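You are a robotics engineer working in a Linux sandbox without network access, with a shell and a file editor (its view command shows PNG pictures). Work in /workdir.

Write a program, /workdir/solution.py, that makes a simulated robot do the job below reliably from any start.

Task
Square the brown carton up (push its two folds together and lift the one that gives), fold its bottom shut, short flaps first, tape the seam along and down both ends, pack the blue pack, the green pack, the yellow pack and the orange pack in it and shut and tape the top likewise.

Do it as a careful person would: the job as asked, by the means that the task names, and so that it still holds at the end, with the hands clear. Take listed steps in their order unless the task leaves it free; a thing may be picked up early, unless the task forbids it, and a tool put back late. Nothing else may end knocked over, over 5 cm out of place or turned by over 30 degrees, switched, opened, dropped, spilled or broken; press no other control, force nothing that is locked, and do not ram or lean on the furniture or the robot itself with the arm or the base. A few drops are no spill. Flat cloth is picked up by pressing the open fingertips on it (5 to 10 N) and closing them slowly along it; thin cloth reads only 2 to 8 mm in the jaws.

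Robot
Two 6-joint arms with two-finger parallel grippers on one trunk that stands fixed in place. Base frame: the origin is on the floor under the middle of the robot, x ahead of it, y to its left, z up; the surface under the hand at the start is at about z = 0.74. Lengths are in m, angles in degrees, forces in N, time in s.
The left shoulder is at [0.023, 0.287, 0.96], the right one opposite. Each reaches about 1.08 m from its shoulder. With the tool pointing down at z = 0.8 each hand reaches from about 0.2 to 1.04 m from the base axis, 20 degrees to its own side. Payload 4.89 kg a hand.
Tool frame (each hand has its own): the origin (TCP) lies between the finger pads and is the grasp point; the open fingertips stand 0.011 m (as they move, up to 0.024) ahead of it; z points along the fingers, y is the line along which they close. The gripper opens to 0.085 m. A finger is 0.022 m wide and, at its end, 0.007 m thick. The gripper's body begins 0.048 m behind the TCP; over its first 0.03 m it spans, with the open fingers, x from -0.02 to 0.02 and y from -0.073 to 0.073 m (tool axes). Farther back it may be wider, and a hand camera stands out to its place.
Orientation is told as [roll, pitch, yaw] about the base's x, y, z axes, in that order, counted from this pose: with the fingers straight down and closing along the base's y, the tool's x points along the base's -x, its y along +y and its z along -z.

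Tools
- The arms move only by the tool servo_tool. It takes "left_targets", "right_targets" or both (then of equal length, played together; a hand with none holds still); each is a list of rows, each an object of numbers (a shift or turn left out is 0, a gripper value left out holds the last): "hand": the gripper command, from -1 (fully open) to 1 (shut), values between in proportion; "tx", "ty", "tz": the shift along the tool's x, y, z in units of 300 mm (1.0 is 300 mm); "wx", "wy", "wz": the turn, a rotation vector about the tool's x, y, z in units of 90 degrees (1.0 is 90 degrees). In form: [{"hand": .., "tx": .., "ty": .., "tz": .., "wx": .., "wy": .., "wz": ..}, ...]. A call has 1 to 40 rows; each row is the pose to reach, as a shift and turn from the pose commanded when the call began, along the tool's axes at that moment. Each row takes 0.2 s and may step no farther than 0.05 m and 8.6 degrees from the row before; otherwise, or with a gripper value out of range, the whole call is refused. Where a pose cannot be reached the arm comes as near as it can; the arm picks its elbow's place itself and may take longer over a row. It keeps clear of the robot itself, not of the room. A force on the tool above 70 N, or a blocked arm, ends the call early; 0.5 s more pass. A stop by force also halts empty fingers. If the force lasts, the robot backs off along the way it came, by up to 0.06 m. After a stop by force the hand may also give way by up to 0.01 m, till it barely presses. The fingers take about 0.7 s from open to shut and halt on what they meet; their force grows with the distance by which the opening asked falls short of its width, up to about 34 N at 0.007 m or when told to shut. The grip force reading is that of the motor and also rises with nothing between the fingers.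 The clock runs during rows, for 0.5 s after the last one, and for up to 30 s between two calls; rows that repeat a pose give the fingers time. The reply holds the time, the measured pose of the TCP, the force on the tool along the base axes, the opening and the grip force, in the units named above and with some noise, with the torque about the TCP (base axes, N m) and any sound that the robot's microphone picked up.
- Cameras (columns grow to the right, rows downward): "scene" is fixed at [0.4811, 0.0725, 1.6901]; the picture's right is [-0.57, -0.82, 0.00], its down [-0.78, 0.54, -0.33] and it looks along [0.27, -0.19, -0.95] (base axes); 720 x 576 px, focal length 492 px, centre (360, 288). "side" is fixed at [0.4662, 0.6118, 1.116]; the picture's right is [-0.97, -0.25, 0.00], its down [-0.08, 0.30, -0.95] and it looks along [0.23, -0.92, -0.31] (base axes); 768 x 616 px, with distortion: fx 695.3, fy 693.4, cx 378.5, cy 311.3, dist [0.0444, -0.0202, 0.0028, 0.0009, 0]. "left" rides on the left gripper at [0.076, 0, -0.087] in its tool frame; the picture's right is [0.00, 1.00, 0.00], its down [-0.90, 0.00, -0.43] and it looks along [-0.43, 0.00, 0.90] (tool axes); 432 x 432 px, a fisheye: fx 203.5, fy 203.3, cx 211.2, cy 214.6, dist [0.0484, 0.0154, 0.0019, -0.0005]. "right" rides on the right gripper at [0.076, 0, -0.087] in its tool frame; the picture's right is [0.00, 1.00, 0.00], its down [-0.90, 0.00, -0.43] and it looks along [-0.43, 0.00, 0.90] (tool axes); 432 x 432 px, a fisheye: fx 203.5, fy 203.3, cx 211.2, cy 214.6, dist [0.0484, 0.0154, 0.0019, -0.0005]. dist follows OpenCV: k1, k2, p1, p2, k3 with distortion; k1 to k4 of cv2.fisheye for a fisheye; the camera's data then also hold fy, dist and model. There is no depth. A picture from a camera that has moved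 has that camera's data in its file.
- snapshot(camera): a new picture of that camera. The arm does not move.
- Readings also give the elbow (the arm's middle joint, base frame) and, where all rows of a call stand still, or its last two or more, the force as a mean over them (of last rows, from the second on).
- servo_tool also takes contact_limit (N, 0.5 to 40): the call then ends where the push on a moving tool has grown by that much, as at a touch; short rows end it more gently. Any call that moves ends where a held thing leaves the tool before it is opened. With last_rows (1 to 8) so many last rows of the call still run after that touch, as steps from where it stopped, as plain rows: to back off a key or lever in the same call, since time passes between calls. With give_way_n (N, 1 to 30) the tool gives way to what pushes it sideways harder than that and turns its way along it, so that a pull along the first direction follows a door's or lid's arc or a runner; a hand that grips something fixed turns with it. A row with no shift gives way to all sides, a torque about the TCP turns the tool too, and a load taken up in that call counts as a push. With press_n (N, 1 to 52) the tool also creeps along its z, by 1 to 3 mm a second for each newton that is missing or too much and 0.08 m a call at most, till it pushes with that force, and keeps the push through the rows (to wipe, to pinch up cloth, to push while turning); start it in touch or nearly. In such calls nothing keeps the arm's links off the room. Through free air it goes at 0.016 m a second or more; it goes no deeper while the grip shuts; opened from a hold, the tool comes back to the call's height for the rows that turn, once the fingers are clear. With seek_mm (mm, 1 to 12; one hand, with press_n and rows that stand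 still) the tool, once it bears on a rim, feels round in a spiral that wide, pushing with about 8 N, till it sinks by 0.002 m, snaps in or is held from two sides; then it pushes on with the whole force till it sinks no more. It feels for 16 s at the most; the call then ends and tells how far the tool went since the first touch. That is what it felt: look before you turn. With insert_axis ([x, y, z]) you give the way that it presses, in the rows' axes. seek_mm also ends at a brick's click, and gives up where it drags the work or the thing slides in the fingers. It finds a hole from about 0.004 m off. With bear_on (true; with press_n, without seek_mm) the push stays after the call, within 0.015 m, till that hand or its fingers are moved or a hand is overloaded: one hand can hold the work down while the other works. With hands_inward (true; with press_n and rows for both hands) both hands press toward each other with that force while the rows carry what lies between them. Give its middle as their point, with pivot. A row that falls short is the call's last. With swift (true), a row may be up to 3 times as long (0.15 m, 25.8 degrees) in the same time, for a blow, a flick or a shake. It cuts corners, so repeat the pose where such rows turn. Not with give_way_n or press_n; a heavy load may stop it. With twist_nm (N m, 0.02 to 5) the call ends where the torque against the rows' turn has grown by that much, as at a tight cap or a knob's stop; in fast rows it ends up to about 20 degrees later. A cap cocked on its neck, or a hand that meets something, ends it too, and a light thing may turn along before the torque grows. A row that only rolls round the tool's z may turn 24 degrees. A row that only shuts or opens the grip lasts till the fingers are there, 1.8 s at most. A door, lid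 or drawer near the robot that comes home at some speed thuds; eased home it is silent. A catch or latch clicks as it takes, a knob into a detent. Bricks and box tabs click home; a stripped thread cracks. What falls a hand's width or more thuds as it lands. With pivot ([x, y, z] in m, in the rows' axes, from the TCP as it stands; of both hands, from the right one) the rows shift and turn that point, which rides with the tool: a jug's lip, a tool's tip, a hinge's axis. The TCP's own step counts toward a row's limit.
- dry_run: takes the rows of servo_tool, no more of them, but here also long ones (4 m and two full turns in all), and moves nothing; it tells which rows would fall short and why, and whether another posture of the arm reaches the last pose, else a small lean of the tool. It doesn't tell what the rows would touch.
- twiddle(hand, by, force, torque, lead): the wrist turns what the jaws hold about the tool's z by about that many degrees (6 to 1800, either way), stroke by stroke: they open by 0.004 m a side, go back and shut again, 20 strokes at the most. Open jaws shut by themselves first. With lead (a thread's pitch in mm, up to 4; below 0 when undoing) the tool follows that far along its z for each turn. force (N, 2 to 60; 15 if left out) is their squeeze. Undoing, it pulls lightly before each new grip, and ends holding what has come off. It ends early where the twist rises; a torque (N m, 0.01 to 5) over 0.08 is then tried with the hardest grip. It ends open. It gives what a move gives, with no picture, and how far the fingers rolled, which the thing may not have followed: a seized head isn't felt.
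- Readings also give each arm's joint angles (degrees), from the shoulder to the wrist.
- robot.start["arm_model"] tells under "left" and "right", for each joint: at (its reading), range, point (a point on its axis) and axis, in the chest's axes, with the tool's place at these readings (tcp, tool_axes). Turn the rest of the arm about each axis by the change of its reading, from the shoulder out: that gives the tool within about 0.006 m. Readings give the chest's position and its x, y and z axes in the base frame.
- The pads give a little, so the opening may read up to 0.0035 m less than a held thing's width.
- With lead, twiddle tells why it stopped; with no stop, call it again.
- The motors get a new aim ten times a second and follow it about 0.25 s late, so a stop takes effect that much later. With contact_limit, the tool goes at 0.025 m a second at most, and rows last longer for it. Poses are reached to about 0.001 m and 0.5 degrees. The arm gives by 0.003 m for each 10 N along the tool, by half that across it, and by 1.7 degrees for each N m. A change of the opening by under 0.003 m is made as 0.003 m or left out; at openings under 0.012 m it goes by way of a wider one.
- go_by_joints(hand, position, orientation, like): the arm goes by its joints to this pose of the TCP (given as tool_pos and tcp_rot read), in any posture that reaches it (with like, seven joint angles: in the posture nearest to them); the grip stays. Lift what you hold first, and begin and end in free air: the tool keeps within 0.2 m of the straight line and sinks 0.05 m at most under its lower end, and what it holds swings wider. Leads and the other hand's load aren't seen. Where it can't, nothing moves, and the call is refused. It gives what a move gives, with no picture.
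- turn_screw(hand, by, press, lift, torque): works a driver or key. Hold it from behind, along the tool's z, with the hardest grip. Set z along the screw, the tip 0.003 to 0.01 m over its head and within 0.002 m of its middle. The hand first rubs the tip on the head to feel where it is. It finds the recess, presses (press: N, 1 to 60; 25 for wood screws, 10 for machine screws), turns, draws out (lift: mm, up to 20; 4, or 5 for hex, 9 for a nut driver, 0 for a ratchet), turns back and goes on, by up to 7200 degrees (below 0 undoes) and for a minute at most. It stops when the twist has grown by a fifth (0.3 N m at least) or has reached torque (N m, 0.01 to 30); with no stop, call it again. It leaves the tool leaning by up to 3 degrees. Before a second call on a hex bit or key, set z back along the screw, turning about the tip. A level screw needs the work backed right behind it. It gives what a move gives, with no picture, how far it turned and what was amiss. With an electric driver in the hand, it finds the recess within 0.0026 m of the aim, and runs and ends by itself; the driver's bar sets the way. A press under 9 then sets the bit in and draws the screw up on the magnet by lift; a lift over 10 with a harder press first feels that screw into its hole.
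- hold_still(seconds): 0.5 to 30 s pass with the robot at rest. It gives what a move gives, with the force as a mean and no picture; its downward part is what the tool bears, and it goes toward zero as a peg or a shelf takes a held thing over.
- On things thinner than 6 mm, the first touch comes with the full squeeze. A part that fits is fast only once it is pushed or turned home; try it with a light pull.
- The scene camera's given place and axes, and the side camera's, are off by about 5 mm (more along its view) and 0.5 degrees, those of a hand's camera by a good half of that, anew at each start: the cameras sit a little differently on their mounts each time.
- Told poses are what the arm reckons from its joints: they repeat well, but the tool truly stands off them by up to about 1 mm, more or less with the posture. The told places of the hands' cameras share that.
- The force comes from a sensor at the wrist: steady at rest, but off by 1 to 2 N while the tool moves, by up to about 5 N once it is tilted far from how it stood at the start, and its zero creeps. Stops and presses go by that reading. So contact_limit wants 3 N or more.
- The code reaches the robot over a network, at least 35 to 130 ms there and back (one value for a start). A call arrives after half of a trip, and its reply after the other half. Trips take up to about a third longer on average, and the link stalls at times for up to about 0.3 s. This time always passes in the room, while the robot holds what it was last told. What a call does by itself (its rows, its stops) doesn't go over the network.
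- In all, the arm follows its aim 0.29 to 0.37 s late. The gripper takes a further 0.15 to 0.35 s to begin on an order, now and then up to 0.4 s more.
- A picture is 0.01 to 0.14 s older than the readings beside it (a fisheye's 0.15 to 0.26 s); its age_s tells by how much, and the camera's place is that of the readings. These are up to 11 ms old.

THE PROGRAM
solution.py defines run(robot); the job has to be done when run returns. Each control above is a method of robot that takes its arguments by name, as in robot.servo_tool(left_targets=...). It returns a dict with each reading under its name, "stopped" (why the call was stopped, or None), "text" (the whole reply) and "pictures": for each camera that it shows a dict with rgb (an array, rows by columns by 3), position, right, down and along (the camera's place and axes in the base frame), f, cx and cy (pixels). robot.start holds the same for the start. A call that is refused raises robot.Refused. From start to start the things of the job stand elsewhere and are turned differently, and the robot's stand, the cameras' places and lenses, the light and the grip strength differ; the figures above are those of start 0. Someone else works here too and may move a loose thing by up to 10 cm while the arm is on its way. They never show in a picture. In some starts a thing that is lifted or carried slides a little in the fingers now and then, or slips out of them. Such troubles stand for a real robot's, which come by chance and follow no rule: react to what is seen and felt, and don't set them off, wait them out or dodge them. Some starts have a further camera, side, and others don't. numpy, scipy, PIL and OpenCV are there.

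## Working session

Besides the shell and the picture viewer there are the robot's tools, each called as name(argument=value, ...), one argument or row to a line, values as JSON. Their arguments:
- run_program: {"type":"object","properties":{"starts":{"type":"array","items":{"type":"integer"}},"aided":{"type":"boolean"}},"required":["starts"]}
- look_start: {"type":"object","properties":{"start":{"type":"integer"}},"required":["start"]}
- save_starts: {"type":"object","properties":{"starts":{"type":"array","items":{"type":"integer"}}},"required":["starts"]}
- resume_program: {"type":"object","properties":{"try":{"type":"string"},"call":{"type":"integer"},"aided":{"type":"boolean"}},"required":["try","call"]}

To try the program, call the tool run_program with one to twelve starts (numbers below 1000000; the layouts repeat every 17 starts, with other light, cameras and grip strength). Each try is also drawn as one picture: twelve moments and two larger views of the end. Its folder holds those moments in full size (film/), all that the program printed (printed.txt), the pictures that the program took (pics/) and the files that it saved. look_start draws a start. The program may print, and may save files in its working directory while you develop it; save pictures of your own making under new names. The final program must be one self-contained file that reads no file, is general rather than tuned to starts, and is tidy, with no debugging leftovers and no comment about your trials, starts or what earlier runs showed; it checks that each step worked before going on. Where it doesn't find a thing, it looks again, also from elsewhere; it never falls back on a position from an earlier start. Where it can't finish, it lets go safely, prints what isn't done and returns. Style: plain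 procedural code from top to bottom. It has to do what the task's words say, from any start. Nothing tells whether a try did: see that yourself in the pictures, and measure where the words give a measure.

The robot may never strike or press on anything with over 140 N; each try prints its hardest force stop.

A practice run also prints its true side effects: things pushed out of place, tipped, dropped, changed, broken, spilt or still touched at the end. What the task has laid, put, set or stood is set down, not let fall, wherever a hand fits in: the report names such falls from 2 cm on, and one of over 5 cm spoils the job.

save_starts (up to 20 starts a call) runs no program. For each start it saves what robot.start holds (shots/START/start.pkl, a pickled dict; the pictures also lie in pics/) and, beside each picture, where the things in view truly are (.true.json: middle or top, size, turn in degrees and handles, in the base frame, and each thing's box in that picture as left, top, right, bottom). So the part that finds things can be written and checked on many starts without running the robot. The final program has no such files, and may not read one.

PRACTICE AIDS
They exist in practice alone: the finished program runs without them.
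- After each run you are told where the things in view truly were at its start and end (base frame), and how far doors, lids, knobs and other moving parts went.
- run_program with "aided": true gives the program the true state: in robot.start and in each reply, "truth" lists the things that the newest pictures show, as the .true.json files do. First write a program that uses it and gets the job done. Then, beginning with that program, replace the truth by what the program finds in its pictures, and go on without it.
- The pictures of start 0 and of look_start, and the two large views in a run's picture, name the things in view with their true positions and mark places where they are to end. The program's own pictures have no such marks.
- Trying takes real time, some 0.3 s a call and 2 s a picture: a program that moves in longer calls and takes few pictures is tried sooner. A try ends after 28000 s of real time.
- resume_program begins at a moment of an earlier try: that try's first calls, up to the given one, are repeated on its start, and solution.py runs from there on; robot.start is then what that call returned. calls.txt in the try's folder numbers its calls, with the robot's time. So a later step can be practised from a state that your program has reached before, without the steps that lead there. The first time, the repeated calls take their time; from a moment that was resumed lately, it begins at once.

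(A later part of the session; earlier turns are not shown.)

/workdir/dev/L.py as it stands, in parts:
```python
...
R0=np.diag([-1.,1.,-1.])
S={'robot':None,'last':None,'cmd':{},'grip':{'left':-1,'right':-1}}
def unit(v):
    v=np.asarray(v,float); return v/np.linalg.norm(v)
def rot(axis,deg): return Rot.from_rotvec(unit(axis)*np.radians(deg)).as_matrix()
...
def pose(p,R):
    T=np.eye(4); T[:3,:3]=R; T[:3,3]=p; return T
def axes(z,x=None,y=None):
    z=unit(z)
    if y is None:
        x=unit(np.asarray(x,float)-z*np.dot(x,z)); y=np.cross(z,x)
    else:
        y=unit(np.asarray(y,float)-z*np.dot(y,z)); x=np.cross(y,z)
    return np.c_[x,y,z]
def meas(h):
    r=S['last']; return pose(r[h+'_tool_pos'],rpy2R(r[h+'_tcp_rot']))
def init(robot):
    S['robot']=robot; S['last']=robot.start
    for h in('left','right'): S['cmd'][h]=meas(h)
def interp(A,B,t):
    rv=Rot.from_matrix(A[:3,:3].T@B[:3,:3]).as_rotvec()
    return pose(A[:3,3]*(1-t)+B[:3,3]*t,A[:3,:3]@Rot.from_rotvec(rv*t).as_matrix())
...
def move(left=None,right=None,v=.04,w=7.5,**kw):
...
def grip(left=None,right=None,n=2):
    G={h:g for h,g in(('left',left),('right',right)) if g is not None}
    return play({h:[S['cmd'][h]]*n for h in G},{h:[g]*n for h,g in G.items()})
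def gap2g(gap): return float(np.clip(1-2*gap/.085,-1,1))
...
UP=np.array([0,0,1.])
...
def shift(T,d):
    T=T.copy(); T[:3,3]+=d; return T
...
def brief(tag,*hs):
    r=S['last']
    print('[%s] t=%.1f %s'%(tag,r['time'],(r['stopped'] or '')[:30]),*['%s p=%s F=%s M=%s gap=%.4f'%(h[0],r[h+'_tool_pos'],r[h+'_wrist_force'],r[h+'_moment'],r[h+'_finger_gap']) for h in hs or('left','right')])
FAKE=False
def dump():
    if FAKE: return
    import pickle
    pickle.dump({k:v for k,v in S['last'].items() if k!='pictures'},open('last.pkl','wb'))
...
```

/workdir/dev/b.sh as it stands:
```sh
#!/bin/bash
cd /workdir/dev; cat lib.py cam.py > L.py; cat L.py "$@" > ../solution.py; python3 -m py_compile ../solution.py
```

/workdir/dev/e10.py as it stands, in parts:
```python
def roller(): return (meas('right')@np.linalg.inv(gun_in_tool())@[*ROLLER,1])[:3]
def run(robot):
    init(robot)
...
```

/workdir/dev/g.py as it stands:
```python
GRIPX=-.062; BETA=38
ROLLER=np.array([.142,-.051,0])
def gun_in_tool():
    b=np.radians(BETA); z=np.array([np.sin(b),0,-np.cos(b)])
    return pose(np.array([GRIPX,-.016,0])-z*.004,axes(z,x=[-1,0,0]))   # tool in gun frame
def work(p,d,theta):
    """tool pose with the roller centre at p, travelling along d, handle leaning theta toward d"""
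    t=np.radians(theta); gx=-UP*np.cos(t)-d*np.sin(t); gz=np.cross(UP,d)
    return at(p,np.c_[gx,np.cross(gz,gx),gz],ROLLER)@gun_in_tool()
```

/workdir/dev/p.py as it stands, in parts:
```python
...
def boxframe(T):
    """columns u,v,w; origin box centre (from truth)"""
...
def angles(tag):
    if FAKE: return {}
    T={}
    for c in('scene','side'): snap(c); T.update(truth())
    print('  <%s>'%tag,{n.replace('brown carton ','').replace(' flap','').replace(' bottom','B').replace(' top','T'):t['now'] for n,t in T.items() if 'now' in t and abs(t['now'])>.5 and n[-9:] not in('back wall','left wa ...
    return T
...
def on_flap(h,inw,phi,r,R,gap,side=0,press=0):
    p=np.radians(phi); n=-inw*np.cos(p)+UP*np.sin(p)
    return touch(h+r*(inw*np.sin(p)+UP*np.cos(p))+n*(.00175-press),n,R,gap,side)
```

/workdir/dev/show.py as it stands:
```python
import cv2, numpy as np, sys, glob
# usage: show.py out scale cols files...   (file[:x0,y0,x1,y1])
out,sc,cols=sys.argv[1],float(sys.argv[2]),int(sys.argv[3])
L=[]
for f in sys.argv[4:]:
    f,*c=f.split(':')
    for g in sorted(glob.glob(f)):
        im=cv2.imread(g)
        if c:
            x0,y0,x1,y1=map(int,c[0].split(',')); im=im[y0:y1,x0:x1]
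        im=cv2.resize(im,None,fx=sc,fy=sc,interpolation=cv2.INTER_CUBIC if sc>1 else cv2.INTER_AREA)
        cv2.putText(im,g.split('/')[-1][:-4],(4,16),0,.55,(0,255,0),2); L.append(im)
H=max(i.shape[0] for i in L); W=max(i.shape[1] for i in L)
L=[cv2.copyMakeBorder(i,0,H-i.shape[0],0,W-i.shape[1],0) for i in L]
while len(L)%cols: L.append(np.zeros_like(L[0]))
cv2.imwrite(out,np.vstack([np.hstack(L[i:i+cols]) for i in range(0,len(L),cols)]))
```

View /workdir/dev/v.png

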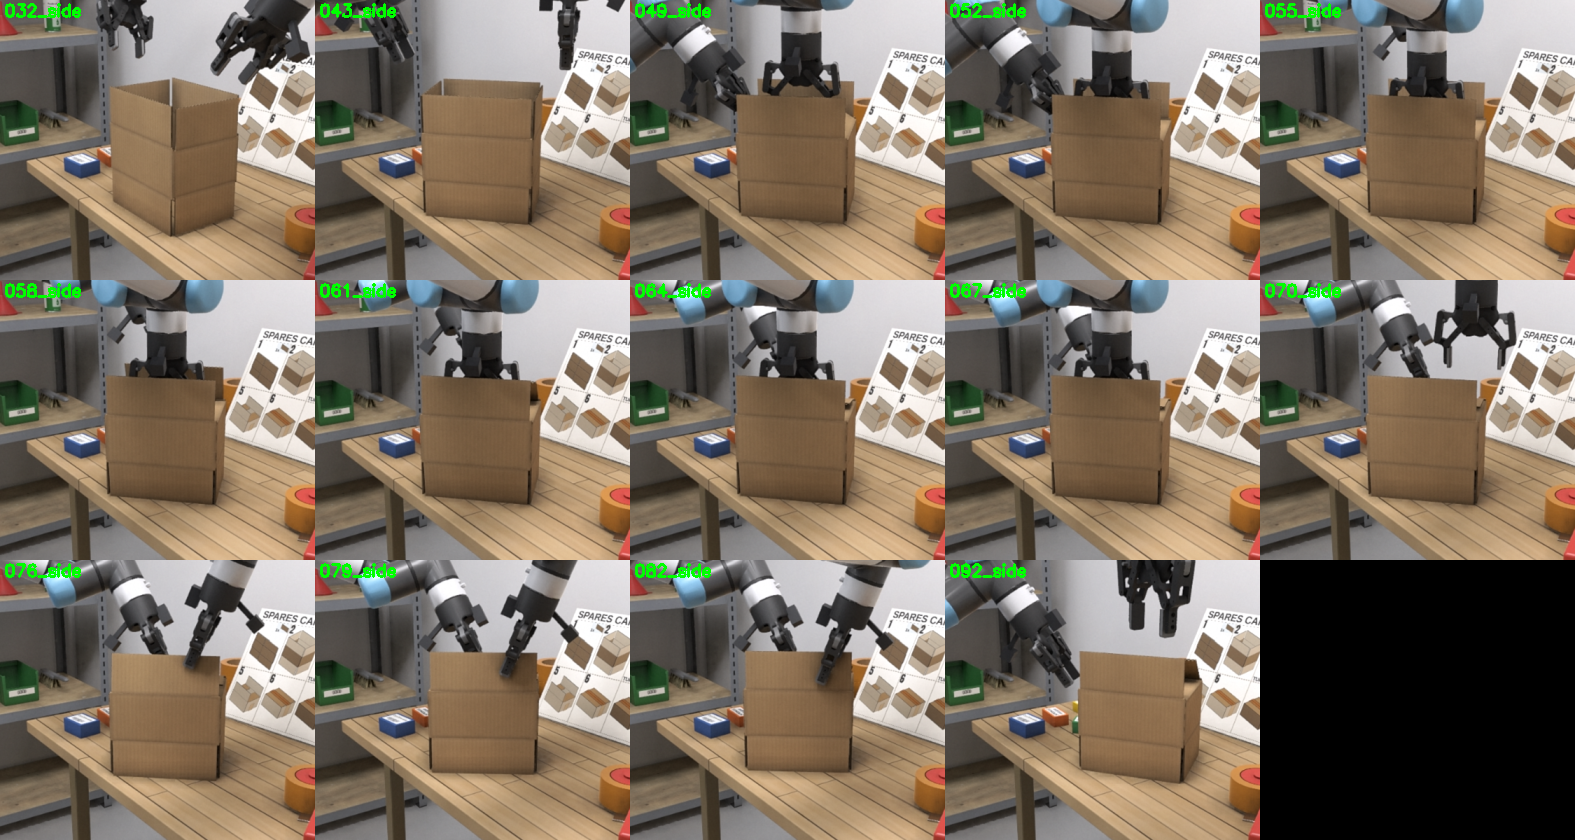

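```bash
cd /workdir; grep -n "" runs/015_start3/calls.txt | sed -n 48,60p
cat >> dev/p.py <<'E'
def force(h): return np.array(S['last'][h+'_wrist_force'],float)
def bear(h,n,want,most=.015):
    """step against n until the tool is pushed back along n with want"""
    gone=0
    for k in range(8):
        e=want-force(h)@n
        if abs(e)<1.5 or FAKE: break
        s=np.clip(e*.0004,-.004,min(.003,most-gone)); gone+=s
        move(**{h:shift(S['cmd'][h],-n*s)})
    print('   bear',h,k,'gone %.4f'%gone,force(h))
E
cat > dev/e12.py <<'E'
def run(robot):
    init(robot)
    c=np.array([ 0.7405,-0.1045,0.864 ]); a=unit([1,-1.01,0]); f=np.cross(UP,a)
    bear('left',UP,13); angles('one')
    Rr=axes(-UP,x=-f); T=S['cmd']['right']
    Rq=axes(-UP+f*.45-a*.15,x=-f)
    Q=lambda phi,pr=0: on_flap(c+a*.005-f*.0768+UP*.048,f,phi,np.interp(phi,[0,90],[.064,.052]),Rq,0,press=pr)
    move(right=[shift(T,UP*.02),shift(T,UP*.1-f*.02)],v=.02); brief('one'); boxframe(angles('one')); grip(right=1)
    move(right=[shift(Q(-15),UP*.05),Q(-15)])
    for X in ((0,15,30),(45,60),(75,90)):
        move(right=[Q(x) for x in X],v=.008,contact_limit=25); brief(X); angles('long')
    bear('right',UP,13); boxframe(angles('two'))
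    gap=.05; Rl=axes(-UP+a*.7,x=-a); sd=np.sign(Rl[:,1]@f)
    H=lambda phi: on_flap(c-a*.085+f*.0768+UP*.048,-f,phi,np.interp(phi,[30,90],[.06,.0768-gap/2-.0035]),Rl,gap,sd)
    T=S['cmd']['left']; move(left=[shift(T,UP*.02+f*.005),shift(T,UP*.045+f*.03)],v=.015); grip(left=gap2g(gap))
    move(left=H(25)); angles('rel'); move(left=[H(x) for x in(45,60,75,90)],v=.008); brief('hold')
    bear('left',UP,10)
    move(right=[shift(Q(90),UP*.1),pose([.6,-.4,1.1],R0)]); brief('hold','left'); bear('left',UP,18); boxframe(angles('hold')); dump()
E
dev/b.sh g.py p.py e12.py
```

```text
48:48 80.1 s servo_tool
49:49 80.2 s snapshot
50:50 80.3 s snapshot
51:51 82.2 s servo_tool
52:52 82.3 s snapshot
53:53 82.4 s snapshot
54:54 83.4 s servo_tool
55:55 83.5 s snapshot
56:56 83.6 s snapshot
57:57 86.4 s servo_tool
58:58 86.5 s snapshot
59:59 86.7 s snapshot
60:60 88.2 s servo_tool
```

resume_program(
  try="015_start3",
  call=54,
  aided=true,
)

```text
start 3: the program ran to its end; ended at 120 s after 38 calls; force stops 0; side effects: pk carton back bottom is still touched; pk carton front bottom is still touched; picture: runs/016_start3/film.png
truly, at the start (base frame, m): brown carton middle [0.714, -0.076, 0.742], turned -88.0 degrees; blue pack middle [0.682, 0.174, 0.757], turned -83.0 degrees; brown carton inside top [0.672, -0.077, 0.818], turned -88.0 degrees; green pack middle [0.806, 0.1, 0.755], turned 136.0 degrees; yellow pack middle [0.885, 0.236, 0.753], turned -180.0 degrees; orange pack middle [0.774, 0.201, 0.754], turned 86.0 degrees; brown carton back bottom flap middle [0.633, -0.229, 0.751], turned to 0.0 degrees (shut 90.0, open 0.0); brown carton right bottom flap middle [0.638, -0.259, 0.744], turned to -0.0 degrees (shut 90.0, open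 0.0); brown carton back wall middle [0.72, -0.226, 0.751], turned to 178.0 degrees (shut 90.0, open 0.0); brown carton right wall middle [0.721, -0.256, 0.744], turned to 2.0 degrees (shut 90.0, open 0.0); brown carton front bottom flap middle [0.628, -0.079, 0.742], turned to 0.0 degrees (shut 90.0, open 0.0); brown carton left bottom flap middle [0.631, -0.049, 0.748], turned to 0.0 degrees (shut 90.0, open 0.0); brown carton back top flap middle [0.806, -0.222, 0.751], turned to 0.0 degrees (shut 90.0, open 0.0); brown carton right top flap middle [0.803, -0.253, 0.744], turned to -0.0 degrees (shut 90.0, open 0.0); brown carton left wall middle [0.713, -0.046, 0.748], turned to 2.0 degrees (shut 90.0, open 0.0); brown carton front top flap middle [0.801, -0.073, 0.742], turned to 0.0 degrees (shut 90.0, open 0.0)
truly, at the end (base frame, m): brown carton middle [0.685, -0.158, 0.864], turned -45.0 degrees; blue pack middle [0.682, 0.174, 0.757], turned -83.0 degrees; brown carton inside top [0.74, -0.104, 0.906], turned -45.0 degrees; green pack middle [0.806, 0.1, 0.755], turned 136.0 degrees; yellow pack middle [0.885, 0.236, 0.753], turned -180.0 degrees; orange pack middle [0.774, 0.201, 0.754], turned 86.0 degrees; brown carton left bottom flap middle [0.692, -0.056, 0.908], turned to 90.0 degrees (shut 90.0, open 0.0); brown carton left wall middle [0.665, -0.028, 0.864], turned to 89.5 degrees (shut 90.0, open 0.0); brown carton front bottom flap middle [0.712, -0.131, 0.912], turned to 90.3 degrees (shut 90.0, open 0.0); brown carton back bottom flap middle [0.768, -0.078, 0.912], turned to 90.3 degrees (shut 90.0, open 0.0); brown carton back wall middle [0.795, -0.051, 0.864], turned to 90.5 degrees (shut 90.0, open 0.0); brown carton left top flap middle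 [0.665, -0.028, 0.781], turned to -0.0 degrees (shut 90.0, open 0.0); brown carton right bottom flap middle [0.789, -0.153, 0.908], turned to 90.0 degrees (shut 90.0, open 0.0); brown carton front top flap middle [0.687, -0.156, 0.778], turned to 4.6 degrees (shut 90.0, open 0.0); brown carton back top flap middle [0.795, -0.051, 0.778], turned to 0.3 degrees (shut 90.0, open 0.0); brown carton right wall middle [0.815, -0.18, 0.864], turned to 89.5 degrees (shut 90.0, open 0.0)
truly, parts that move: brown carton back bottom flap turns from 90 (shut) to 0 (open) degrees: 0 at the start, 0 to 90.5 on the way, 90.3 at the end; brown carton right bottom flap turns from 90 (shut) to 0 (open) degrees: -0 at the start, -0 to 94.2 on the way, 90 at the end; brown carton back wall turns from 90 (shut) to 0 (open) degrees: 178 at the start, 90 to 178 on the way, 90.5 at the end; brown carton right wall turns from 90 (shut) to 0 (open) degrees: 2 at the start, 2 to 90.1 on the way, 89.5 at the end; brown carton front bottom flap turns from 90 (shut) to 0 (open) degrees: 0 at the start, 0 to 90.3 on the way, 90.3 at the end; brown carton left bottom flap turns from 90 (shut) to 0 (open) degrees: 0 at the start, 0 to 93.7 on the way, 90 at the end; brown carton back top flap turns from 90 (shut) to 0 (open) degrees: 0 at the start, -0.4 to 1.4 on the way, 0.3 at the end; brown carton right top flap turns from 90 (shut) to 0 (open) degrees: -0 at the start, -0 to -0 on the way, -0 at the end
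   bear left 4 gone 0.0072 [-1.9  0.5 13.8]
  <one> {'backB': 90.5, 'rightB': 93.3, 'leftB': 93.1, 'right wall': 89.6, 'frontT': 5.3}
[one] t=89.5  l p=[0.7594, -0.0704, 0.9376] F=[-2.5, 3.1, 13.3] M=[0.1, -0.04, 0.1] gap=0.0000 r p=[0.7099, -0.1362, 1.0154] F=[0.7, 0.2, -0.2] M=[-0.03, 0.11, 0.01] gap=0.0852
  <one> {'backB': 90.3, 'leftB': 90.0, 'rightB': 90.0, 'right wall': 89.6, 'frontT': 5.1}
  box [ 0.74   -0.1047  0.864 ] u [ 0.7001 -0.7141  0.0002] v [ 0.0005  0.0002 -1.    ] res 0.0006 11
[(0, 15, 30)] t=96.7  l p=[0.7609, -0.0693, 0.9376] F=[0.6, 4.7, 13.1] M=[0.19, -0.07, 0.1] gap=0.0000 r p=[0.6997, -0.1563, 0.9887] F=[-2.0, -3.7, 3.1] M=[0.07, 0.19, 0.09] gap=0.0000
  <long> {'backB': 90.3, 'frontB': 28.0, 'leftB': 90.0, 'rightB': 90.0, 'right wall': 89.5, 'backT': 1.4, 'frontT': 3.6}
[(45, 60)] t=99.0  l p=[0.7603, -0.0699, 0.9376] F=[-1.2, 3.1, 13.5] M=[0.15, -0.07, 0.13] gap=0.0000 r p=[0.7179, -0.1381, 0.965] F=[-1.3, -0.3, 5.5] M=[0.13, 0.02, 0.06] gap=0.0000
  <long> {'backB': 90.3, 'frontB': 58.8, 'leftB': 90.0, 'rightB': 90.0, 'right wall': 89.5, 'backT': 0.8, 'frontT': 4.3}
[(75, 90)] t=101.0  l p=[0.7592, -0.071, 0.9375] F=[-3.3, 1.5, 13.6] M=[0.11, 0.02, 0.09] gap=0.0000 r p=[0.7222, -0.1338, 0.9418] F=[1.3, 0.0, 6.2] M=[0.01, -0.02, -0.01] gap=0.0000
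  <long> {'backB': 90.3, 'frontB': 86.7, 'leftB': 90.0, 'rightB': 90.0, 'right wall': 89.5, 'frontT': 5.2}
   bear right 3 gone 0.0069 [-0.2 -0.3 12.6]
  <two> {'backB': 90.3, 'frontB': 90.3, 'rightB': 90.0, 'leftB': 90.0, 'right wall': 89.5, 'frontT': 5.1}
  box [ 0.74   -0.1048  0.864 ] u [ 0.701  -0.7132  0.0003] v [ 0.0006  0.0002 -1.    ] res 0.0007 11
  <rel> {'frontB': 90.3, 'rightB': 90.0, 'backB': 53.2, 'leftB': 90.0, 'right wall': 89.5, 'frontT': 5.1}
[hold] t=112.9  l p=[0.6721, -0.037, 0.9361] F=[-0.1, -0.8, 7.5] M=[0.14, -0.11, 0.08] gap=0.0501 r p=[0.7224, -0.1338, 0.9388] F=[0.0, 0.8, 12.8] M=[0.08, 0.04, 0.01] gap=0.0000
   bear left 1 gone 0.0010 [-1.7 -0.2  8.6]
[hold] t=117.0  l p=[0.6725, -0.0367, 0.9363] F=[-0.5, 0.7, 10.3] M=[0.16, -0.08, 0.11] gap=0.0504
   bear left 3 gone 0.0050 [-0.6  0.2 17.2]
  <hold> {'leftB': 90.0, 'frontB': 90.3, 'backB': 90.3, 'rightB': 90.0, 'frontT': 4.6, 'right wall': 89.5}
  box [ 0.74   -0.1043  0.8641] u [ 0.7002 -0.7139  0.001 ] v [ 0.0003 -0.001  -1.    ] res 0.0005 11
```

```bash
cd /workdir; tail -2 runs/016_start3/calls.txt
python3 - <<'E'
s=open('/workdir/dev/g.py').read()
s=s.replace("def gun_in_tool():\n    b=np.radians(BETA)","def gun_in_tool(beta=31.5):\n    b=np.radians(beta)")
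s+='''def roller(): return (meas('right')@np.linalg.inv(gun_in_tool())@[*ROLLER,1])[:3]
'''
open('/workdir/dev/g.py','w').write(s)
E
cat > dev/e13.py <<'E'
c=np.array([0.74,-0.1043,0.864]); a=unit([.7002,-.7139,0]); f=np.cross(UP,a); d=-a
def W(u,z,th,w=0): return work(c+a*u+UP*z+f*w,d,th)
def look(tag):
    r=roller()-c; F=force('right'); Fl=force('left')
    print('[%s] t=%.1f roller u=%.4f w=%.4f z=%.4f  F u=%.1f w=%.1f z=%.1f  Mf=%.2f | left u=%.1f w=%.1f z=%.1f'%(tag,S['last']['time'],r@a,r@f,r[2],F@a,F@f,F[2],np.dot(S['last']['right_moment'],f),Fl@a,Fl@f,Fl[2]))
def pics():
    if FAKE: return
    T=angles('p'); g=T.get('red tape gun'); b=T.get('brown carton')
    print('     gun',g and (g['centre'],g['yaw'],g['tilt']),'box',b and (b['centre'],b['yaw']),[n for n in T if not n.startswith('brown') and 'pack' not in n])
def run(robot):
    init(robot)
    g=np.array([.838,-.416,.769]); G=pose(g,rot(UP,31)); P=G@gun_in_tool(38)
    move(right=shift(P,UP*.12)); grip(right=gap2g(.06)); move(right=P,v=.02); grip(right=1,n=4)
    move(right=shift(P,UP*.2),v=.02)
    move(right=W(.16,.1,0),w=5); move(right=W(.135,-.005,0),v=.02); look('ready'); pics()
    for u in(.12,.116,.112): move(right=W(u,-.005,0),v=.004); look('wall')
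    pics()
    for z in(.01,.025,.04,.05): move(right=W(.112,z,0),v=.005); look('up')
    pics()
    for u,z in((.111,.055),(.107,.057),(.09,.057),(.06,.057)): move(right=W(u,z,0),v=.004); look('top')
    pics()
    for u,z in((.03,.057),(0,.057)): move(right=W(u,z,0),v=.008); look('top')
    pics(); dump()
E
dev/b.sh g.py p.py e13.py; cd dev; python3 fake.py ../runs/016_start3/last.pkl | grep -E '!!|end|Err'
```

```text
91 120.0 s snapshot
92 120.1 s snapshot
end 32.6 [22.4, 31.4, 0.0, 97.3, 162.1, 77.1, -18.9] [1.0, 20.0, 0.0, 97.7, 167.5, 54.1, 153.7]
```

resume_program(
  try="016_start3",
  call=92,
  aided=true,
)

```text
start 3: the program ran to its end; ended at 161 s after 30 calls; force stops 0; side effects: pk carton back bottom is still touched; pk carton front bottom is still touched; pk gun is still touched; picture: runs/017_start3/film.png
truly, at the start (base frame, m): brown carton middle [0.714, -0.076, 0.742], turned -88.0 degrees; blue pack middle [0.682, 0.174, 0.757], turned -83.0 degrees; brown carton inside top [0.672, -0.077, 0.818], turned -88.0 degrees; green pack middle [0.806, 0.1, 0.755], turned 136.0 degrees; yellow pack middle [0.885, 0.236, 0.753], turned -180.0 degrees; orange pack middle [0.774, 0.201, 0.754], turned 86.0 degrees; brown carton back bottom flap middle [0.633, -0.229, 0.751], turned to 0.0 degrees (shut 90.0, open 0.0); brown carton right bottom flap middle [0.638, -0.259, 0.744], turned to -0.0 degrees (shut 90.0, open 0.0); brown carton back wall middle [0.72, -0.226, 0.751], turned to 178.0 degrees (shut 90.0, open 0.0); brown carton right wall middle [0.721, -0.256, 0.744], turned to 2.0 degrees (shut 90.0, open 0.0); brown carton front bottom flap middle [0.628, -0.079, 0.742], turned to 0.0 degrees (shut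 90.0, open 0.0); brown carton left bottom flap middle [0.631, -0.049, 0.748], turned to 0.0 degrees (shut 90.0, open 0.0); brown carton back top flap middle [0.806, -0.222, 0.751], turned to 0.0 degrees (shut 90.0, open 0.0); brown carton right top flap middle [0.803, -0.253, 0.744], turned to -0.0 degrees (shut 90.0, open 0.0); brown carton left wall middle [0.713, -0.046, 0.748], turned to 2.0 degrees (shut 90.0, open 0.0); brown carton front top flap middle [0.801, -0.073, 0.742], turned to 0.0 degrees (shut 90.0, open 0.0)
truly, at the end (base frame, m): brown carton middle [0.685, -0.158, 0.864], turned -45.0 degrees; blue pack middle [0.682, 0.174, 0.757], turned -83.0 degrees; brown carton inside top [0.74, -0.104, 0.906], turned -45.0 degrees; green pack middle [0.806, 0.1, 0.755], turned 136.0 degrees; yellow pack middle [0.885, 0.236, 0.753], turned -180.0 degrees; orange pack middle [0.774, 0.201, 0.754], turned 86.0 degrees; brown carton left bottom flap middle [0.692, -0.056, 0.908], turned to 90.0 degrees (shut 90.0, open 0.0); brown carton left wall middle [0.665, -0.028, 0.864], turned to 89.4 degrees (shut 90.0, open 0.0); red tape gun middle [0.788, -0.13, 1.066], turned 44.0 degrees; brown carton front bottom flap middle [0.712, -0.131, 0.912], turned to 90.3 degrees (shut 90.0, open 0.0); brown carton back bottom flap middle [0.768, -0.077, 0.912], turned to 90.3 degrees (shut 90.0, open 0.0); brown carton back wall middle [0.795, -0.051, 0.864], turned to 90.6 degrees (shut 90.0, open 0.0); brown carton left top flap middle [0.665, -0.028, 0.781], turned to -0.0 degrees (shut 90.0, open 0.0); brown carton right bottom flap middle [0.789, -0.153, 0.908], turned to 90.0 degrees (shut 90.0, open 0.0); brown carton front top flap middle [0.688, -0.156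, 0.778], turned to 4.2 degrees (shut 90.0, open 0.0); brown carton right wall middle [0.816, -0.18, 0.864], turned to 89.4 degrees (shut 90.0, open 0.0)
truly, parts that move: brown carton back bottom flap turns from 90 (shut) to 0 (open) degrees: 0 at the start, 0 to 90.5 on the way, 90.3 at the end; brown carton right bottom flap turns from 90 (shut) to 0 (open) degrees: -0 at the start, -0 to 93.3 on the way, 90 at the end; brown carton back wall turns from 90 (shut) to 0 (open) degrees: 178 at the start, 90.4 to 178 on the way, 90.6 at the end; brown carton right wall turns from 90 (shut) to 0 (open) degrees: 2 at the start, 2 to 89.6 on the way, 89.4 at the end; brown carton front bottom flap turns from 90 (shut) to 0 (open) degrees: 0 at the start, 0 to 90.3 on the way, 90.3 at the end; brown carton left bottom flap turns from 90 (shut) to 0 (open) degrees: 0 at the start, 0 to 93.1 on the way, 90 at the end; brown carton back top flap turns from 90 (shut) to 0 (open) degrees: 0 at the start, 0 to 0 on the way, 0 at the end; brown carton right top flap turns from 90 (shut) to 0 (open) degrees: -0 at the start, -0 to -0 on the way, -0 at the end
oller u=0.1350 w=-0.0006 z=-0.0060  F u=1.1 w=0.4 z=-4.1  Mf=0.17 | left u=-1.1 w=-0.6 z=17.8
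  <p> {'leftB': 90.0, 'frontB': 90.3, 'backB': 90.3, 'rightB': 90.0, 'frontT': 4.4, 'right wall': 89.4}
     gun ([0.882, -0.228, 1.0], 44.0, 105) box ([0.685, -0.158, 0.864], -45.0) ['red tape gun']
[wall] t=143.0 roller u=0.1200 w=-0.0004 z=-0.0059  F u=0.8 w=0.6 z=-4.4  Mf=0.15 | left u=-0.7 w=-0.4 z=17.4
[wall] t=144.0 roller u=0.1193 w=-0.0004 z=-0.0057  F u=2.8 w=0.6 z=-4.5  Mf=-0.19 | left u=-0.5 w=-0.4 z=17.5
[wall] t=144.9 roller u=0.1184 w=-0.0005 z=-0.0072  F u=5.2 w=0.8 z=-3.9  Mf=-0.51 | left u=-1.1 w=-0.5 z=17.4
  <p> {'leftB': 90.0, 'frontB': 90.3, 'backB': 90.3, 'rightB': 90.0, 'frontT': 4.4, 'right wall': 89.4}
     gun ([0.868, -0.214, 1.0], 38.0, 105) box ([0.685, -0.158, 0.864], -45.0) ['red tape gun']
[up] t=146.5 roller u=0.1179 w=0.0000 z=0.0083  F u=4.5 w=0.3 z=-4.8  Mf=-0.57 | left u=-1.6 w=-0.8 z=17.9
[up] t=147.9 roller u=0.1181 w=-0.0006 z=0.0228  F u=4.1 w=0.3 z=-5.6  Mf=-0.56 | left u=-2.0 w=-0.3 z=17.7
[up] t=149.2 roller u=0.1180 w=-0.0007 z=0.0382  F u=4.9 w=0.7 z=-5.0  Mf=-0.50 | left u=-2.1 w=-0.3 z=17.4
[up] t=150.4 roller u=0.1170 w=-0.0005 z=0.0486  F u=4.0 w=-0.3 z=-3.7  Mf=-0.43 | left u=-1.1 w=-0.2 z=17.7
  <p> {'leftB': 90.0, 'frontB': 90.3, 'backB': 90.3, 'rightB': 90.0, 'frontT': 4.3, 'right wall': 89.4}
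     gun ([0.867, -0.213, 1.055], 39.0, 105) box ([0.685, -0.158, 0.864], -45.0) ['red tape gun']
[top] t=151.8 roller u=0.1117 w=-0.0003 z=0.0544  F u=2.1 w=1.2 z=-3.9  Mf=0.15 | left u=-0.5 w=-0.2 z=17.5
[top] t=152.9 roller u=0.1096 w=-0.0006 z=0.0560  F u=2.5 w=0.2 z=-3.6  Mf=-0.15 | left u=-0.6 w=-0.1 z=17.4
[top] t=154.7 roller u=0.0899 w=0.0026 z=0.0602  F u=2.0 w=0.0 z=4.2  Mf=0.21 | left u=0.1 w=-0.4 z=16.9
[top] t=157.1 roller u=0.0595 w=0.0024 z=0.0601  F u=1.9 w=0.5 z=5.1  Mf=0.21 | left u=-0.2 w=-0.6 z=17.1
  <p> {'leftB': 90.0, 'frontB': 90.3, 'backB': 90.3, 'rightB': 90.0, 'frontT': 4.2, 'right wall': 89.4}
     gun ([0.83, -0.173, 1.066], 44.0, 106) box ([0.685, -0.158, 0.864], -45.0) ['red tape gun']
[top] t=158.8 roller u=0.0302 w=0.0026 z=0.0600  F u=2.0 w=0.7 z=4.9  Mf=0.21 | left u=-0.1 w=-0.3 z=17.2
[top] t=160.4 roller u=0.0000 w=0.0028 z=0.0600  F u=2.1 w=1.0 z=3.9  Mf=0.22 | left u=0.4 w=0.1 z=17.2
  <p> {'leftB': 90.0, 'frontB': 90.3, 'backB': 90.3, 'rightB': 90.0, 'frontT': 4.2, 'right wall': 89.4}
     gun ([0.788, -0.13, 1.066], 44.0, 106) box ([0.685, -0.158, 0.864], -45.0) ['red tape gun']
```

```bash
cd /workdir; ls runs/017_start3/pics/*png | tail -10 | xargs -n1 basename | tr '\n' ' '; python3 dev/show.py dev/v.png 1.2 4 'runs/017_start3/pics/1[2-9]*_side.png:250,30,600,430' 'runs/017_start3/pics/1[2-9]*_scene.png:250,130,600,430'
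```

```text
127_scene.png 128_side.png 132_scene.png 133_side.png 138_scene.png 139_side.png 144_scene.png 145_side.png 148_scene.png 149_side.png 
```

View /workdir/dev/v.png

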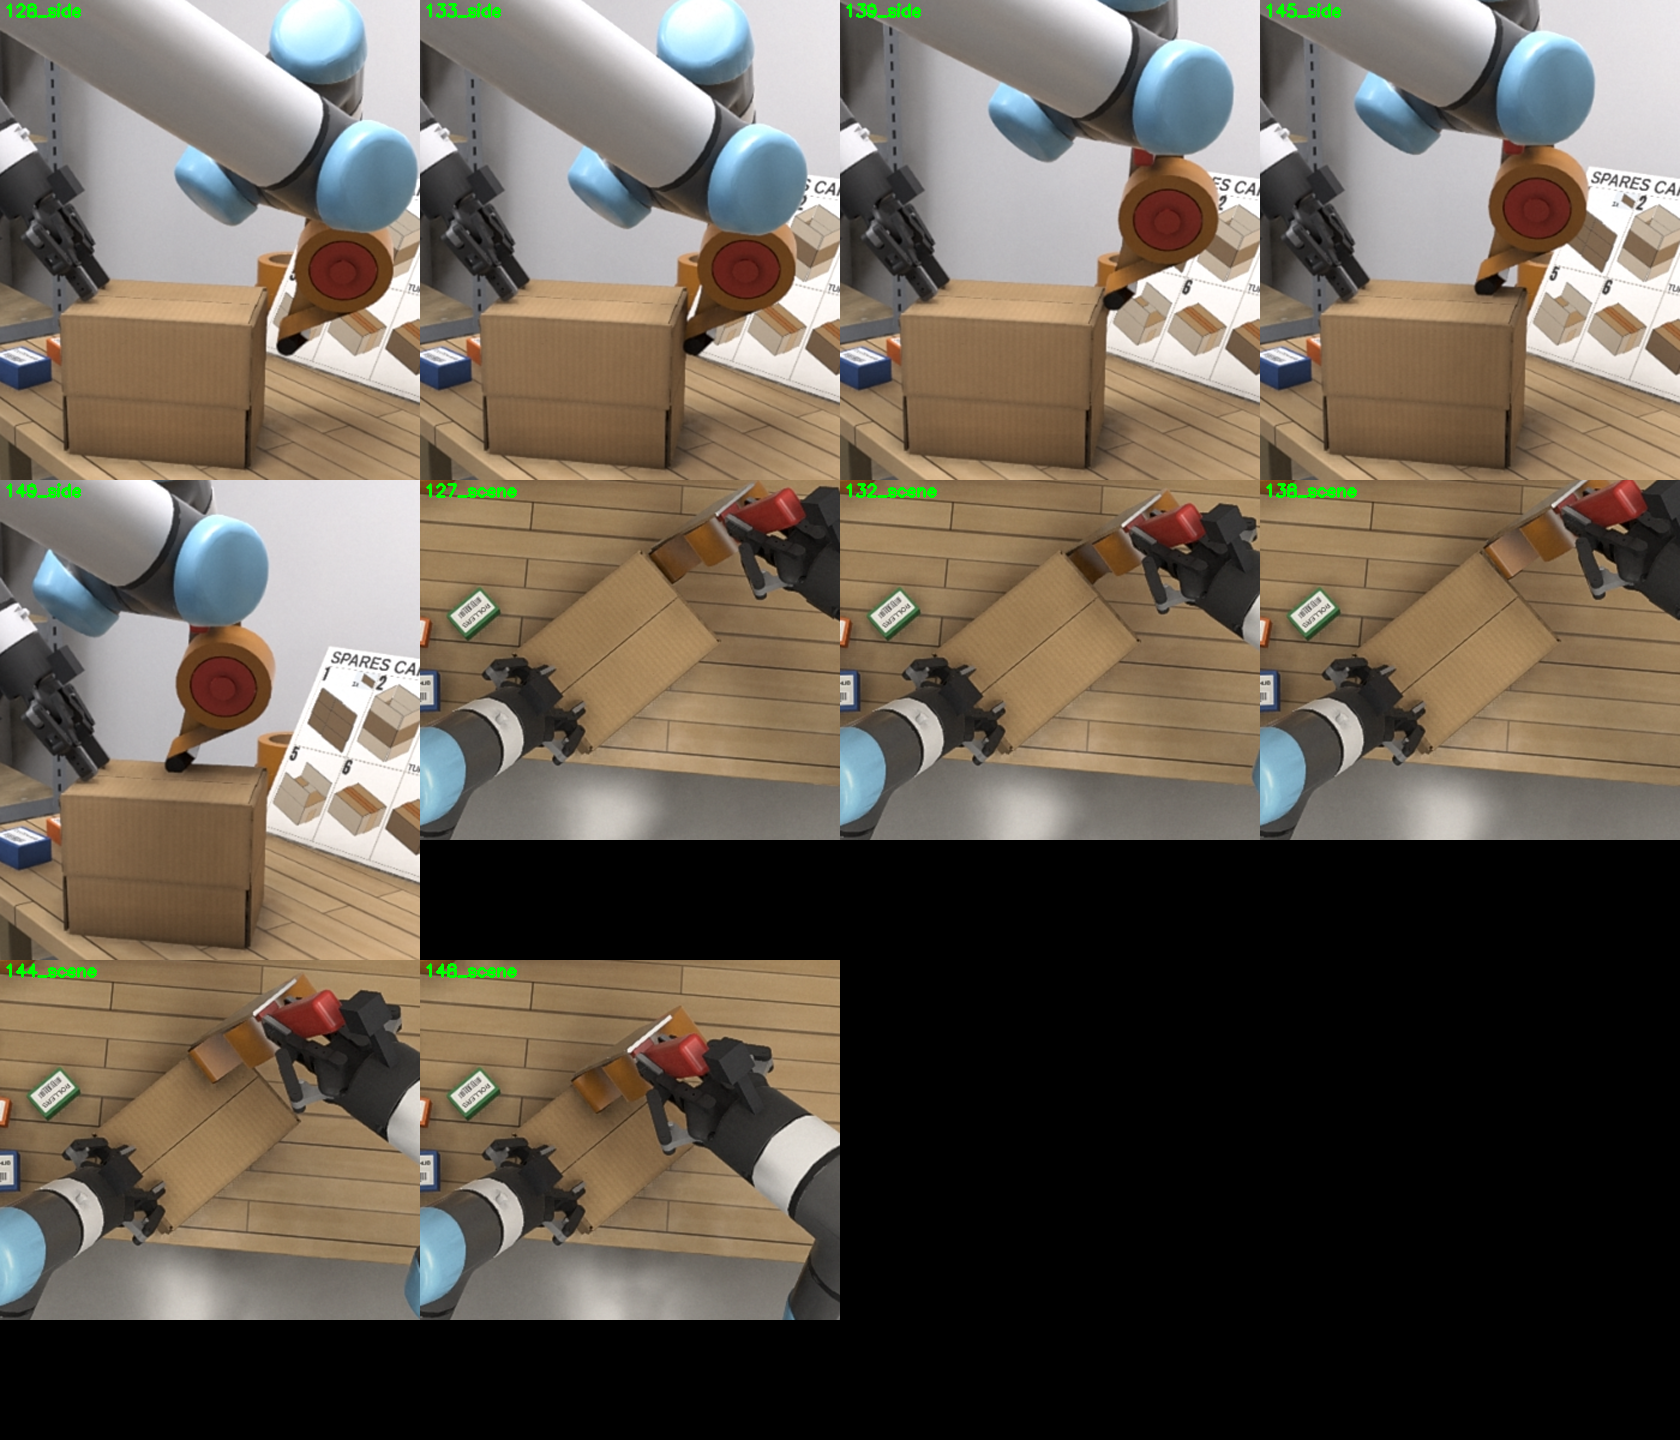

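```bash
cd /workdir; python3 dev/show.py dev/v.png 6 2 'runs/017_start3/pics/128_side.png:465,215,585,335' 'runs/017_start3/pics/149_side.png:375,160,495,280'; sed -i 's/beta=31.5/beta=45/' dev/g.py; grep -n "" runs/017_start3/calls.txt | sed -n 92,102p
```

```text
92:92 120.1 s snapshot
93:93 122.5 s servo_tool
94:94 124.4 s servo_tool
95:95 126.4 s servo_tool
96:96 128.5 s servo_tool
97:97 131.3 s servo_tool
98:98 139.3 s servo_tool
99:99 141.2 s servo_tool
100:100 141.3 s snapshot
101:101 141.4 s snapshot
102:102 143.0 s servo_tool
```

View /workdir/dev/v.png

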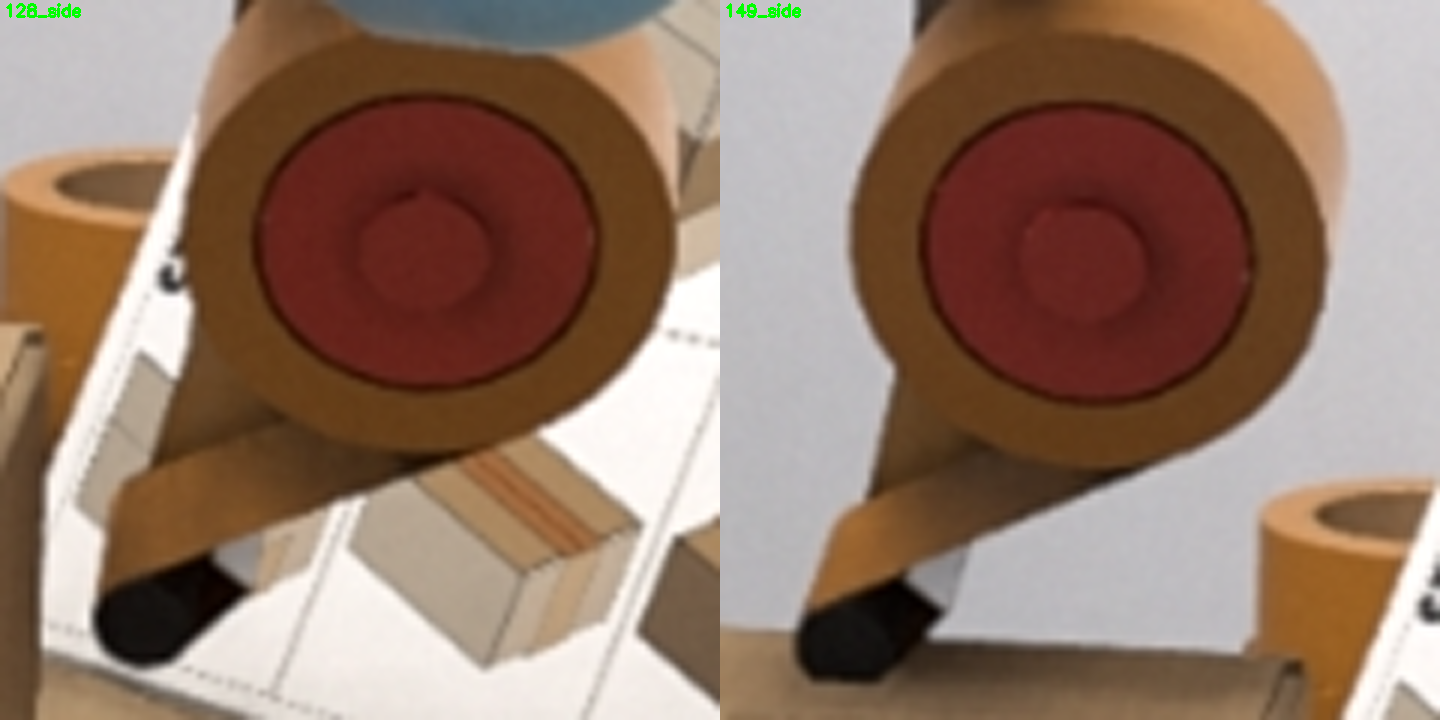

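```bash
cd /workdir; python3 - <<'E'
s=open('dev/e13.py').read()
i=s.index('def run')
open('dev/w.py','w').write(s[:i])
open('dev/e13.py','w').write('''def run(robot):
    init(robot)
    move(right=W(.16,.1,0),w=5); move(right=W(.135,-.005,0),v=.02); look('ready'); pics()
    for u in(.12,.116,.112,.108): move(right=W(u,-.005,0),v=.004); look('wall')
    pics()
    for z in(.01,.025,.04,.05): move(right=W(.108,z,0),v=.005); look('up')
    pics()
    for u,z in((.109,.055),(.107,.057),(.09,.056),(.06,.056)): move(right=W(u,z,0),v=.004); look('top')
    pics()
    for u,z in((.03,.055),(0,.054)): move(right=W(u,z,0),v=.008); look('top')
    pics(); dump()
''')
E
dev/b.sh g.py p.py w.py e13.py
```

```text
(no output)
```

resume_program(
  try="017_start3",
  call=97,
  aided=true,
)

```text
start 3: the program ran to its end; ended at 161 s after 26 calls; force stops 0; side effects: pk carton back bottom is still touched; pk carton front bottom is still touched; pk gun is still touched; picture: runs/018_start3/film.png
truly, at the start (base frame, m): brown carton middle [0.714, -0.076, 0.742], turned -88.0 degrees; blue pack middle [0.682, 0.174, 0.757], turned -83.0 degrees; brown carton inside top [0.672, -0.077, 0.818], turned -88.0 degrees; green pack middle [0.806, 0.1, 0.755], turned 136.0 degrees; yellow pack middle [0.885, 0.236, 0.753], turned -180.0 degrees; orange pack middle [0.774, 0.201, 0.754], turned 86.0 degrees; brown carton back bottom flap middle [0.633, -0.229, 0.751], turned to 0.0 degrees (shut 90.0, open 0.0); brown carton right bottom flap middle [0.638, -0.259, 0.744], turned to -0.0 degrees (shut 90.0, open 0.0); brown carton back wall middle [0.72, -0.226, 0.751], turned to 178.0 degrees (shut 90.0, open 0.0); brown carton right wall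 middle [0.721, -0.256, 0.744], turned to 2.0 degrees (shut 90.0, open 0.0); brown carton front bottom flap middle [0.628, -0.079, 0.742], turned to 0.0 degrees (shut 90.0, open 0.0); brown carton left bottom flap middle [0.631, -0.049, 0.748], turned to 0.0 degrees (shut 90.0, open 0.0); brown carton back top flap middle [0.806, -0.222, 0.751], turned to 0.0 degrees (shut 90.0, open 0.0); brown carton right top flap middle [0.803, -0.253, 0.744], turned to -0.0 degrees (shut 90.0, open 0.0); brown carton left wall middle [0.713, -0.046, 0.748], turned to 2.0 degrees (shut 90.0, open 0.0); brown carton front top flap middle [0.801, -0.073, 0.742], turned to 0.0 degrees (shut 90.0, open 0.0)
truly, at the end (base frame, m): brown carton middle [0.684, -0.159, 0.864], turned -46.0 degrees; blue pack middle [0.682, 0.174, 0.757], turned -83.0 degrees; brown carton inside top [0.739, -0.105, 0.906], turned -46.0 degrees; green pack middle [0.806, 0.1, 0.755], turned 136.0 degrees; yellow pack middle [0.885, 0.236, 0.753], turned -180.0 degrees; orange pack middle [0.774, 0.201, 0.754], turned 86.0 degrees; brown carton left bottom flap middle [0.691, -0.056, 0.908], turned to 90.0 degrees (shut 90.0, open 0.0); brown carton left wall middle [0.664, -0.029, 0.864], turned to 89.6 degrees (shut 90.0, open 0.0); red tape gun middle [0.765, -0.152, 1.063], turned -139.0 degrees; brown carton front bottom flap middle [0.711, -0.132, 0.912], turned to 90.3 degrees (shut 90.0, open 0.0); brown carton back bottom flap middle [0.767, -0.078, 0.912], turned to 90.3 degrees (shut 90.0, open 0.0); brown carton back wall middle [0.794, -0.052, 0.864], turned to 90.4 degrees (shut 90.0, open 0.0); brown carton left top flap middle [0.664, -0.029, 0.781], turned to -0.0 degrees (shut 90.0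, open 0.0); brown carton right bottom flap middle [0.787, -0.154, 0.908], turned to 90.0 degrees (shut 90.0, open 0.0); brown carton front top flap middle [0.686, -0.156, 0.777], turned to 4.8 degrees (shut 90.0, open 0.0); brown carton back top flap middle [0.794, -0.051, 0.778], turned to -0.4 degrees (shut 90.0, open 0.0)
truly, parts that move: brown carton back bottom flap turns from 90 (shut) to 0 (open) degrees: 0 at the start, 0 to 90.3 on the way, 90.3 at the end; brown carton right bottom flap turns from 90 (shut) to 0 (open) degrees: -0 at the start, -0 to 90 on the way, 90 at the end; brown carton back wall turns from 90 (shut) to 0 (open) degrees: 178 at the start, 90.3 to 178 on the way, 90.4 at the end; brown carton right wall turns from 90 (shut) to 0 (open) degrees: 2 at the start, 2 to 89.5 on the way, 89.5 at the end; brown carton front bottom flap turns from 90 (shut) to 0 (open) degrees: 0 at the start, 0 to 90.3 on the way, 90.3 at the end; brown carton left bottom flap turns from 90 (shut) to 0 (open) degrees: 0 at the start, 0 to 90 on the way, 90 at the end; brown carton back top flap turns from 90 (shut) to 0 (open) degrees: 0 at the start, -0.4 to 0.3 on the way, -0.4 at the end; brown carton right top flap turns from 90 (shut) to 0 (open) degrees: -0 at the start, -0 to -0 on the way, -0 at the end
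, 'backB': 90.3, 'rightB': 90.0, 'frontT': 4.4}
     gun ([0.872, -0.238, 0.999], 58.0, 91) box ([0.685, -0.158, 0.864], -45.0) ['red tape gun']
[wall] t=142.8 roller u=0.1205 w=0.0005 z=-0.0047  F u=0.8 w=0.5 z=-4.4  Mf=0.16 | left u=-0.6 w=-0.6 z=17.6
[wall] t=143.8 roller u=0.1190 w=-0.0001 z=-0.0048  F u=3.0 w=0.2 z=-4.3  Mf=-0.23 | left u=-0.6 w=-0.6 z=17.2
[wall] t=144.7 roller u=0.1184 w=0.0005 z=-0.0055  F u=5.2 w=0.2 z=-3.6  Mf=-0.62 | left u=-1.1 w=-0.5 z=17.6
[wall] t=145.7 roller u=0.1175 w=0.0007 z=-0.0054  F u=6.9 w=0.4 z=-3.9  Mf=-1.05 | left u=-1.8 w=-0.4 z=17.5
  <p> {'leftB': 90.0, 'frontB': 90.3, 'backB': 90.3, 'rightB': 90.0, 'frontT': 4.3}
     gun ([0.857, -0.222, 1.0], -12.0, 91) box ([0.685, -0.158, 0.864], -45.0) ['red tape gun']
  TEXT ['heard: rip']
[up] t=147.3 roller u=0.1172 w=-0.0000 z=0.0096  F u=6.3 w=0.1 z=-4.6  Mf=-1.00 | left u=-3.1 w=-0.5 z=17.2
  TEXT ['heard: rip']
[up] t=148.7 roller u=0.1169 w=-0.0004 z=0.0240  F u=5.7 w=0.1 z=-5.3  Mf=-1.04 | left u=-3.9 w=-0.2 z=17.9
  TEXT ['heard: rip']
[up] t=150.0 roller u=0.1165 w=0.0001 z=0.0391  F u=5.9 w=0.8 z=-5.0  Mf=-1.03 | left u=-4.4 w=-0.5 z=17.8
[up] t=151.2 roller u=0.1164 w=0.0000 z=0.0499  F u=6.0 w=0.3 z=-3.6  Mf=-0.95 | left u=-2.3 w=-0.4 z=17.7
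  <p> {'leftB': 90.0, 'frontB': 90.3, 'backB': 90.3, 'rightB': 90.0, 'frontT': 4.3}
     gun ([0.856, -0.222, 1.055], -12.0, 91) box ([0.685, -0.158, 0.864], -45.0) ['red tape gun']
  TEXT ['heard: rip']
[top] t=152.6 roller u=0.1120 w=0.0007 z=0.0564  F u=3.2 w=0.5 z=-1.6  Mf=-0.27 | left u=-0.7 w=-0.3 z=17.2
[top] t=153.5 roller u=0.1098 w=0.0001 z=0.0579  F u=3.0 w=0.2 z=-1.7  Mf=-0.24 | left u=-1.1 w=-0.9 z=17.7
[top] t=155.3 roller u=0.1056 w=0.0019 z=0.0588  F u=9.5 w=1.2 z=1.9  Mf=-1.55 | left u=-1.4 w=-0.4 z=17.2
[top] t=157.6 roller u=0.0786 w=0.0031 z=0.0599  F u=10.4 w=1.8 z=3.6  Mf=-1.86 | left u=-1.5 w=-0.7 z=17.7
  <p> {'leftB': 90.0, 'frontB': 90.3, 'backB': 90.3, 'rightB': 90.0, 'frontT': 4.7}
     gun ([0.832, -0.199, 1.069], -51.0, 87) box ([0.684, -0.159, 0.864], -45.0) ['red tape gun']
[top] t=159.4 roller u=0.0483 w=0.0021 z=0.0586  F u=10.1 w=1.9 z=2.9  Mf=-1.92 | left u=-1.8 w=-1.4 z=17.9
  TEXT ['heard: snap']
[top] t=161.0 roller u=-0.0006 w=-0.0006 z=0.0574  F u=2.1 w=1.0 z=2.6  Mf=0.29 | left u=-1.1 w=-0.9 z=17.6
  <p> {'leftB': 90.0, 'frontB': 90.3, 'backB': 90.3, 'rightB': 90.0, 'frontT': 4.8}
     gun ([0.765, -0.152, 1.063], -139.0, 73) box ([0.684, -0.159, 0.864], -46.0) ['red tape gun']
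```

```bash
cd /workdir; python3 dev/show.py dev/v.png 1.7 3 'runs/018_start3/pics/1[3-9]*_side.png:280,130,600,400' 'runs/018_start3/pics/14*_scene.png:280,130,600,400'
```

```text
(no output)
```

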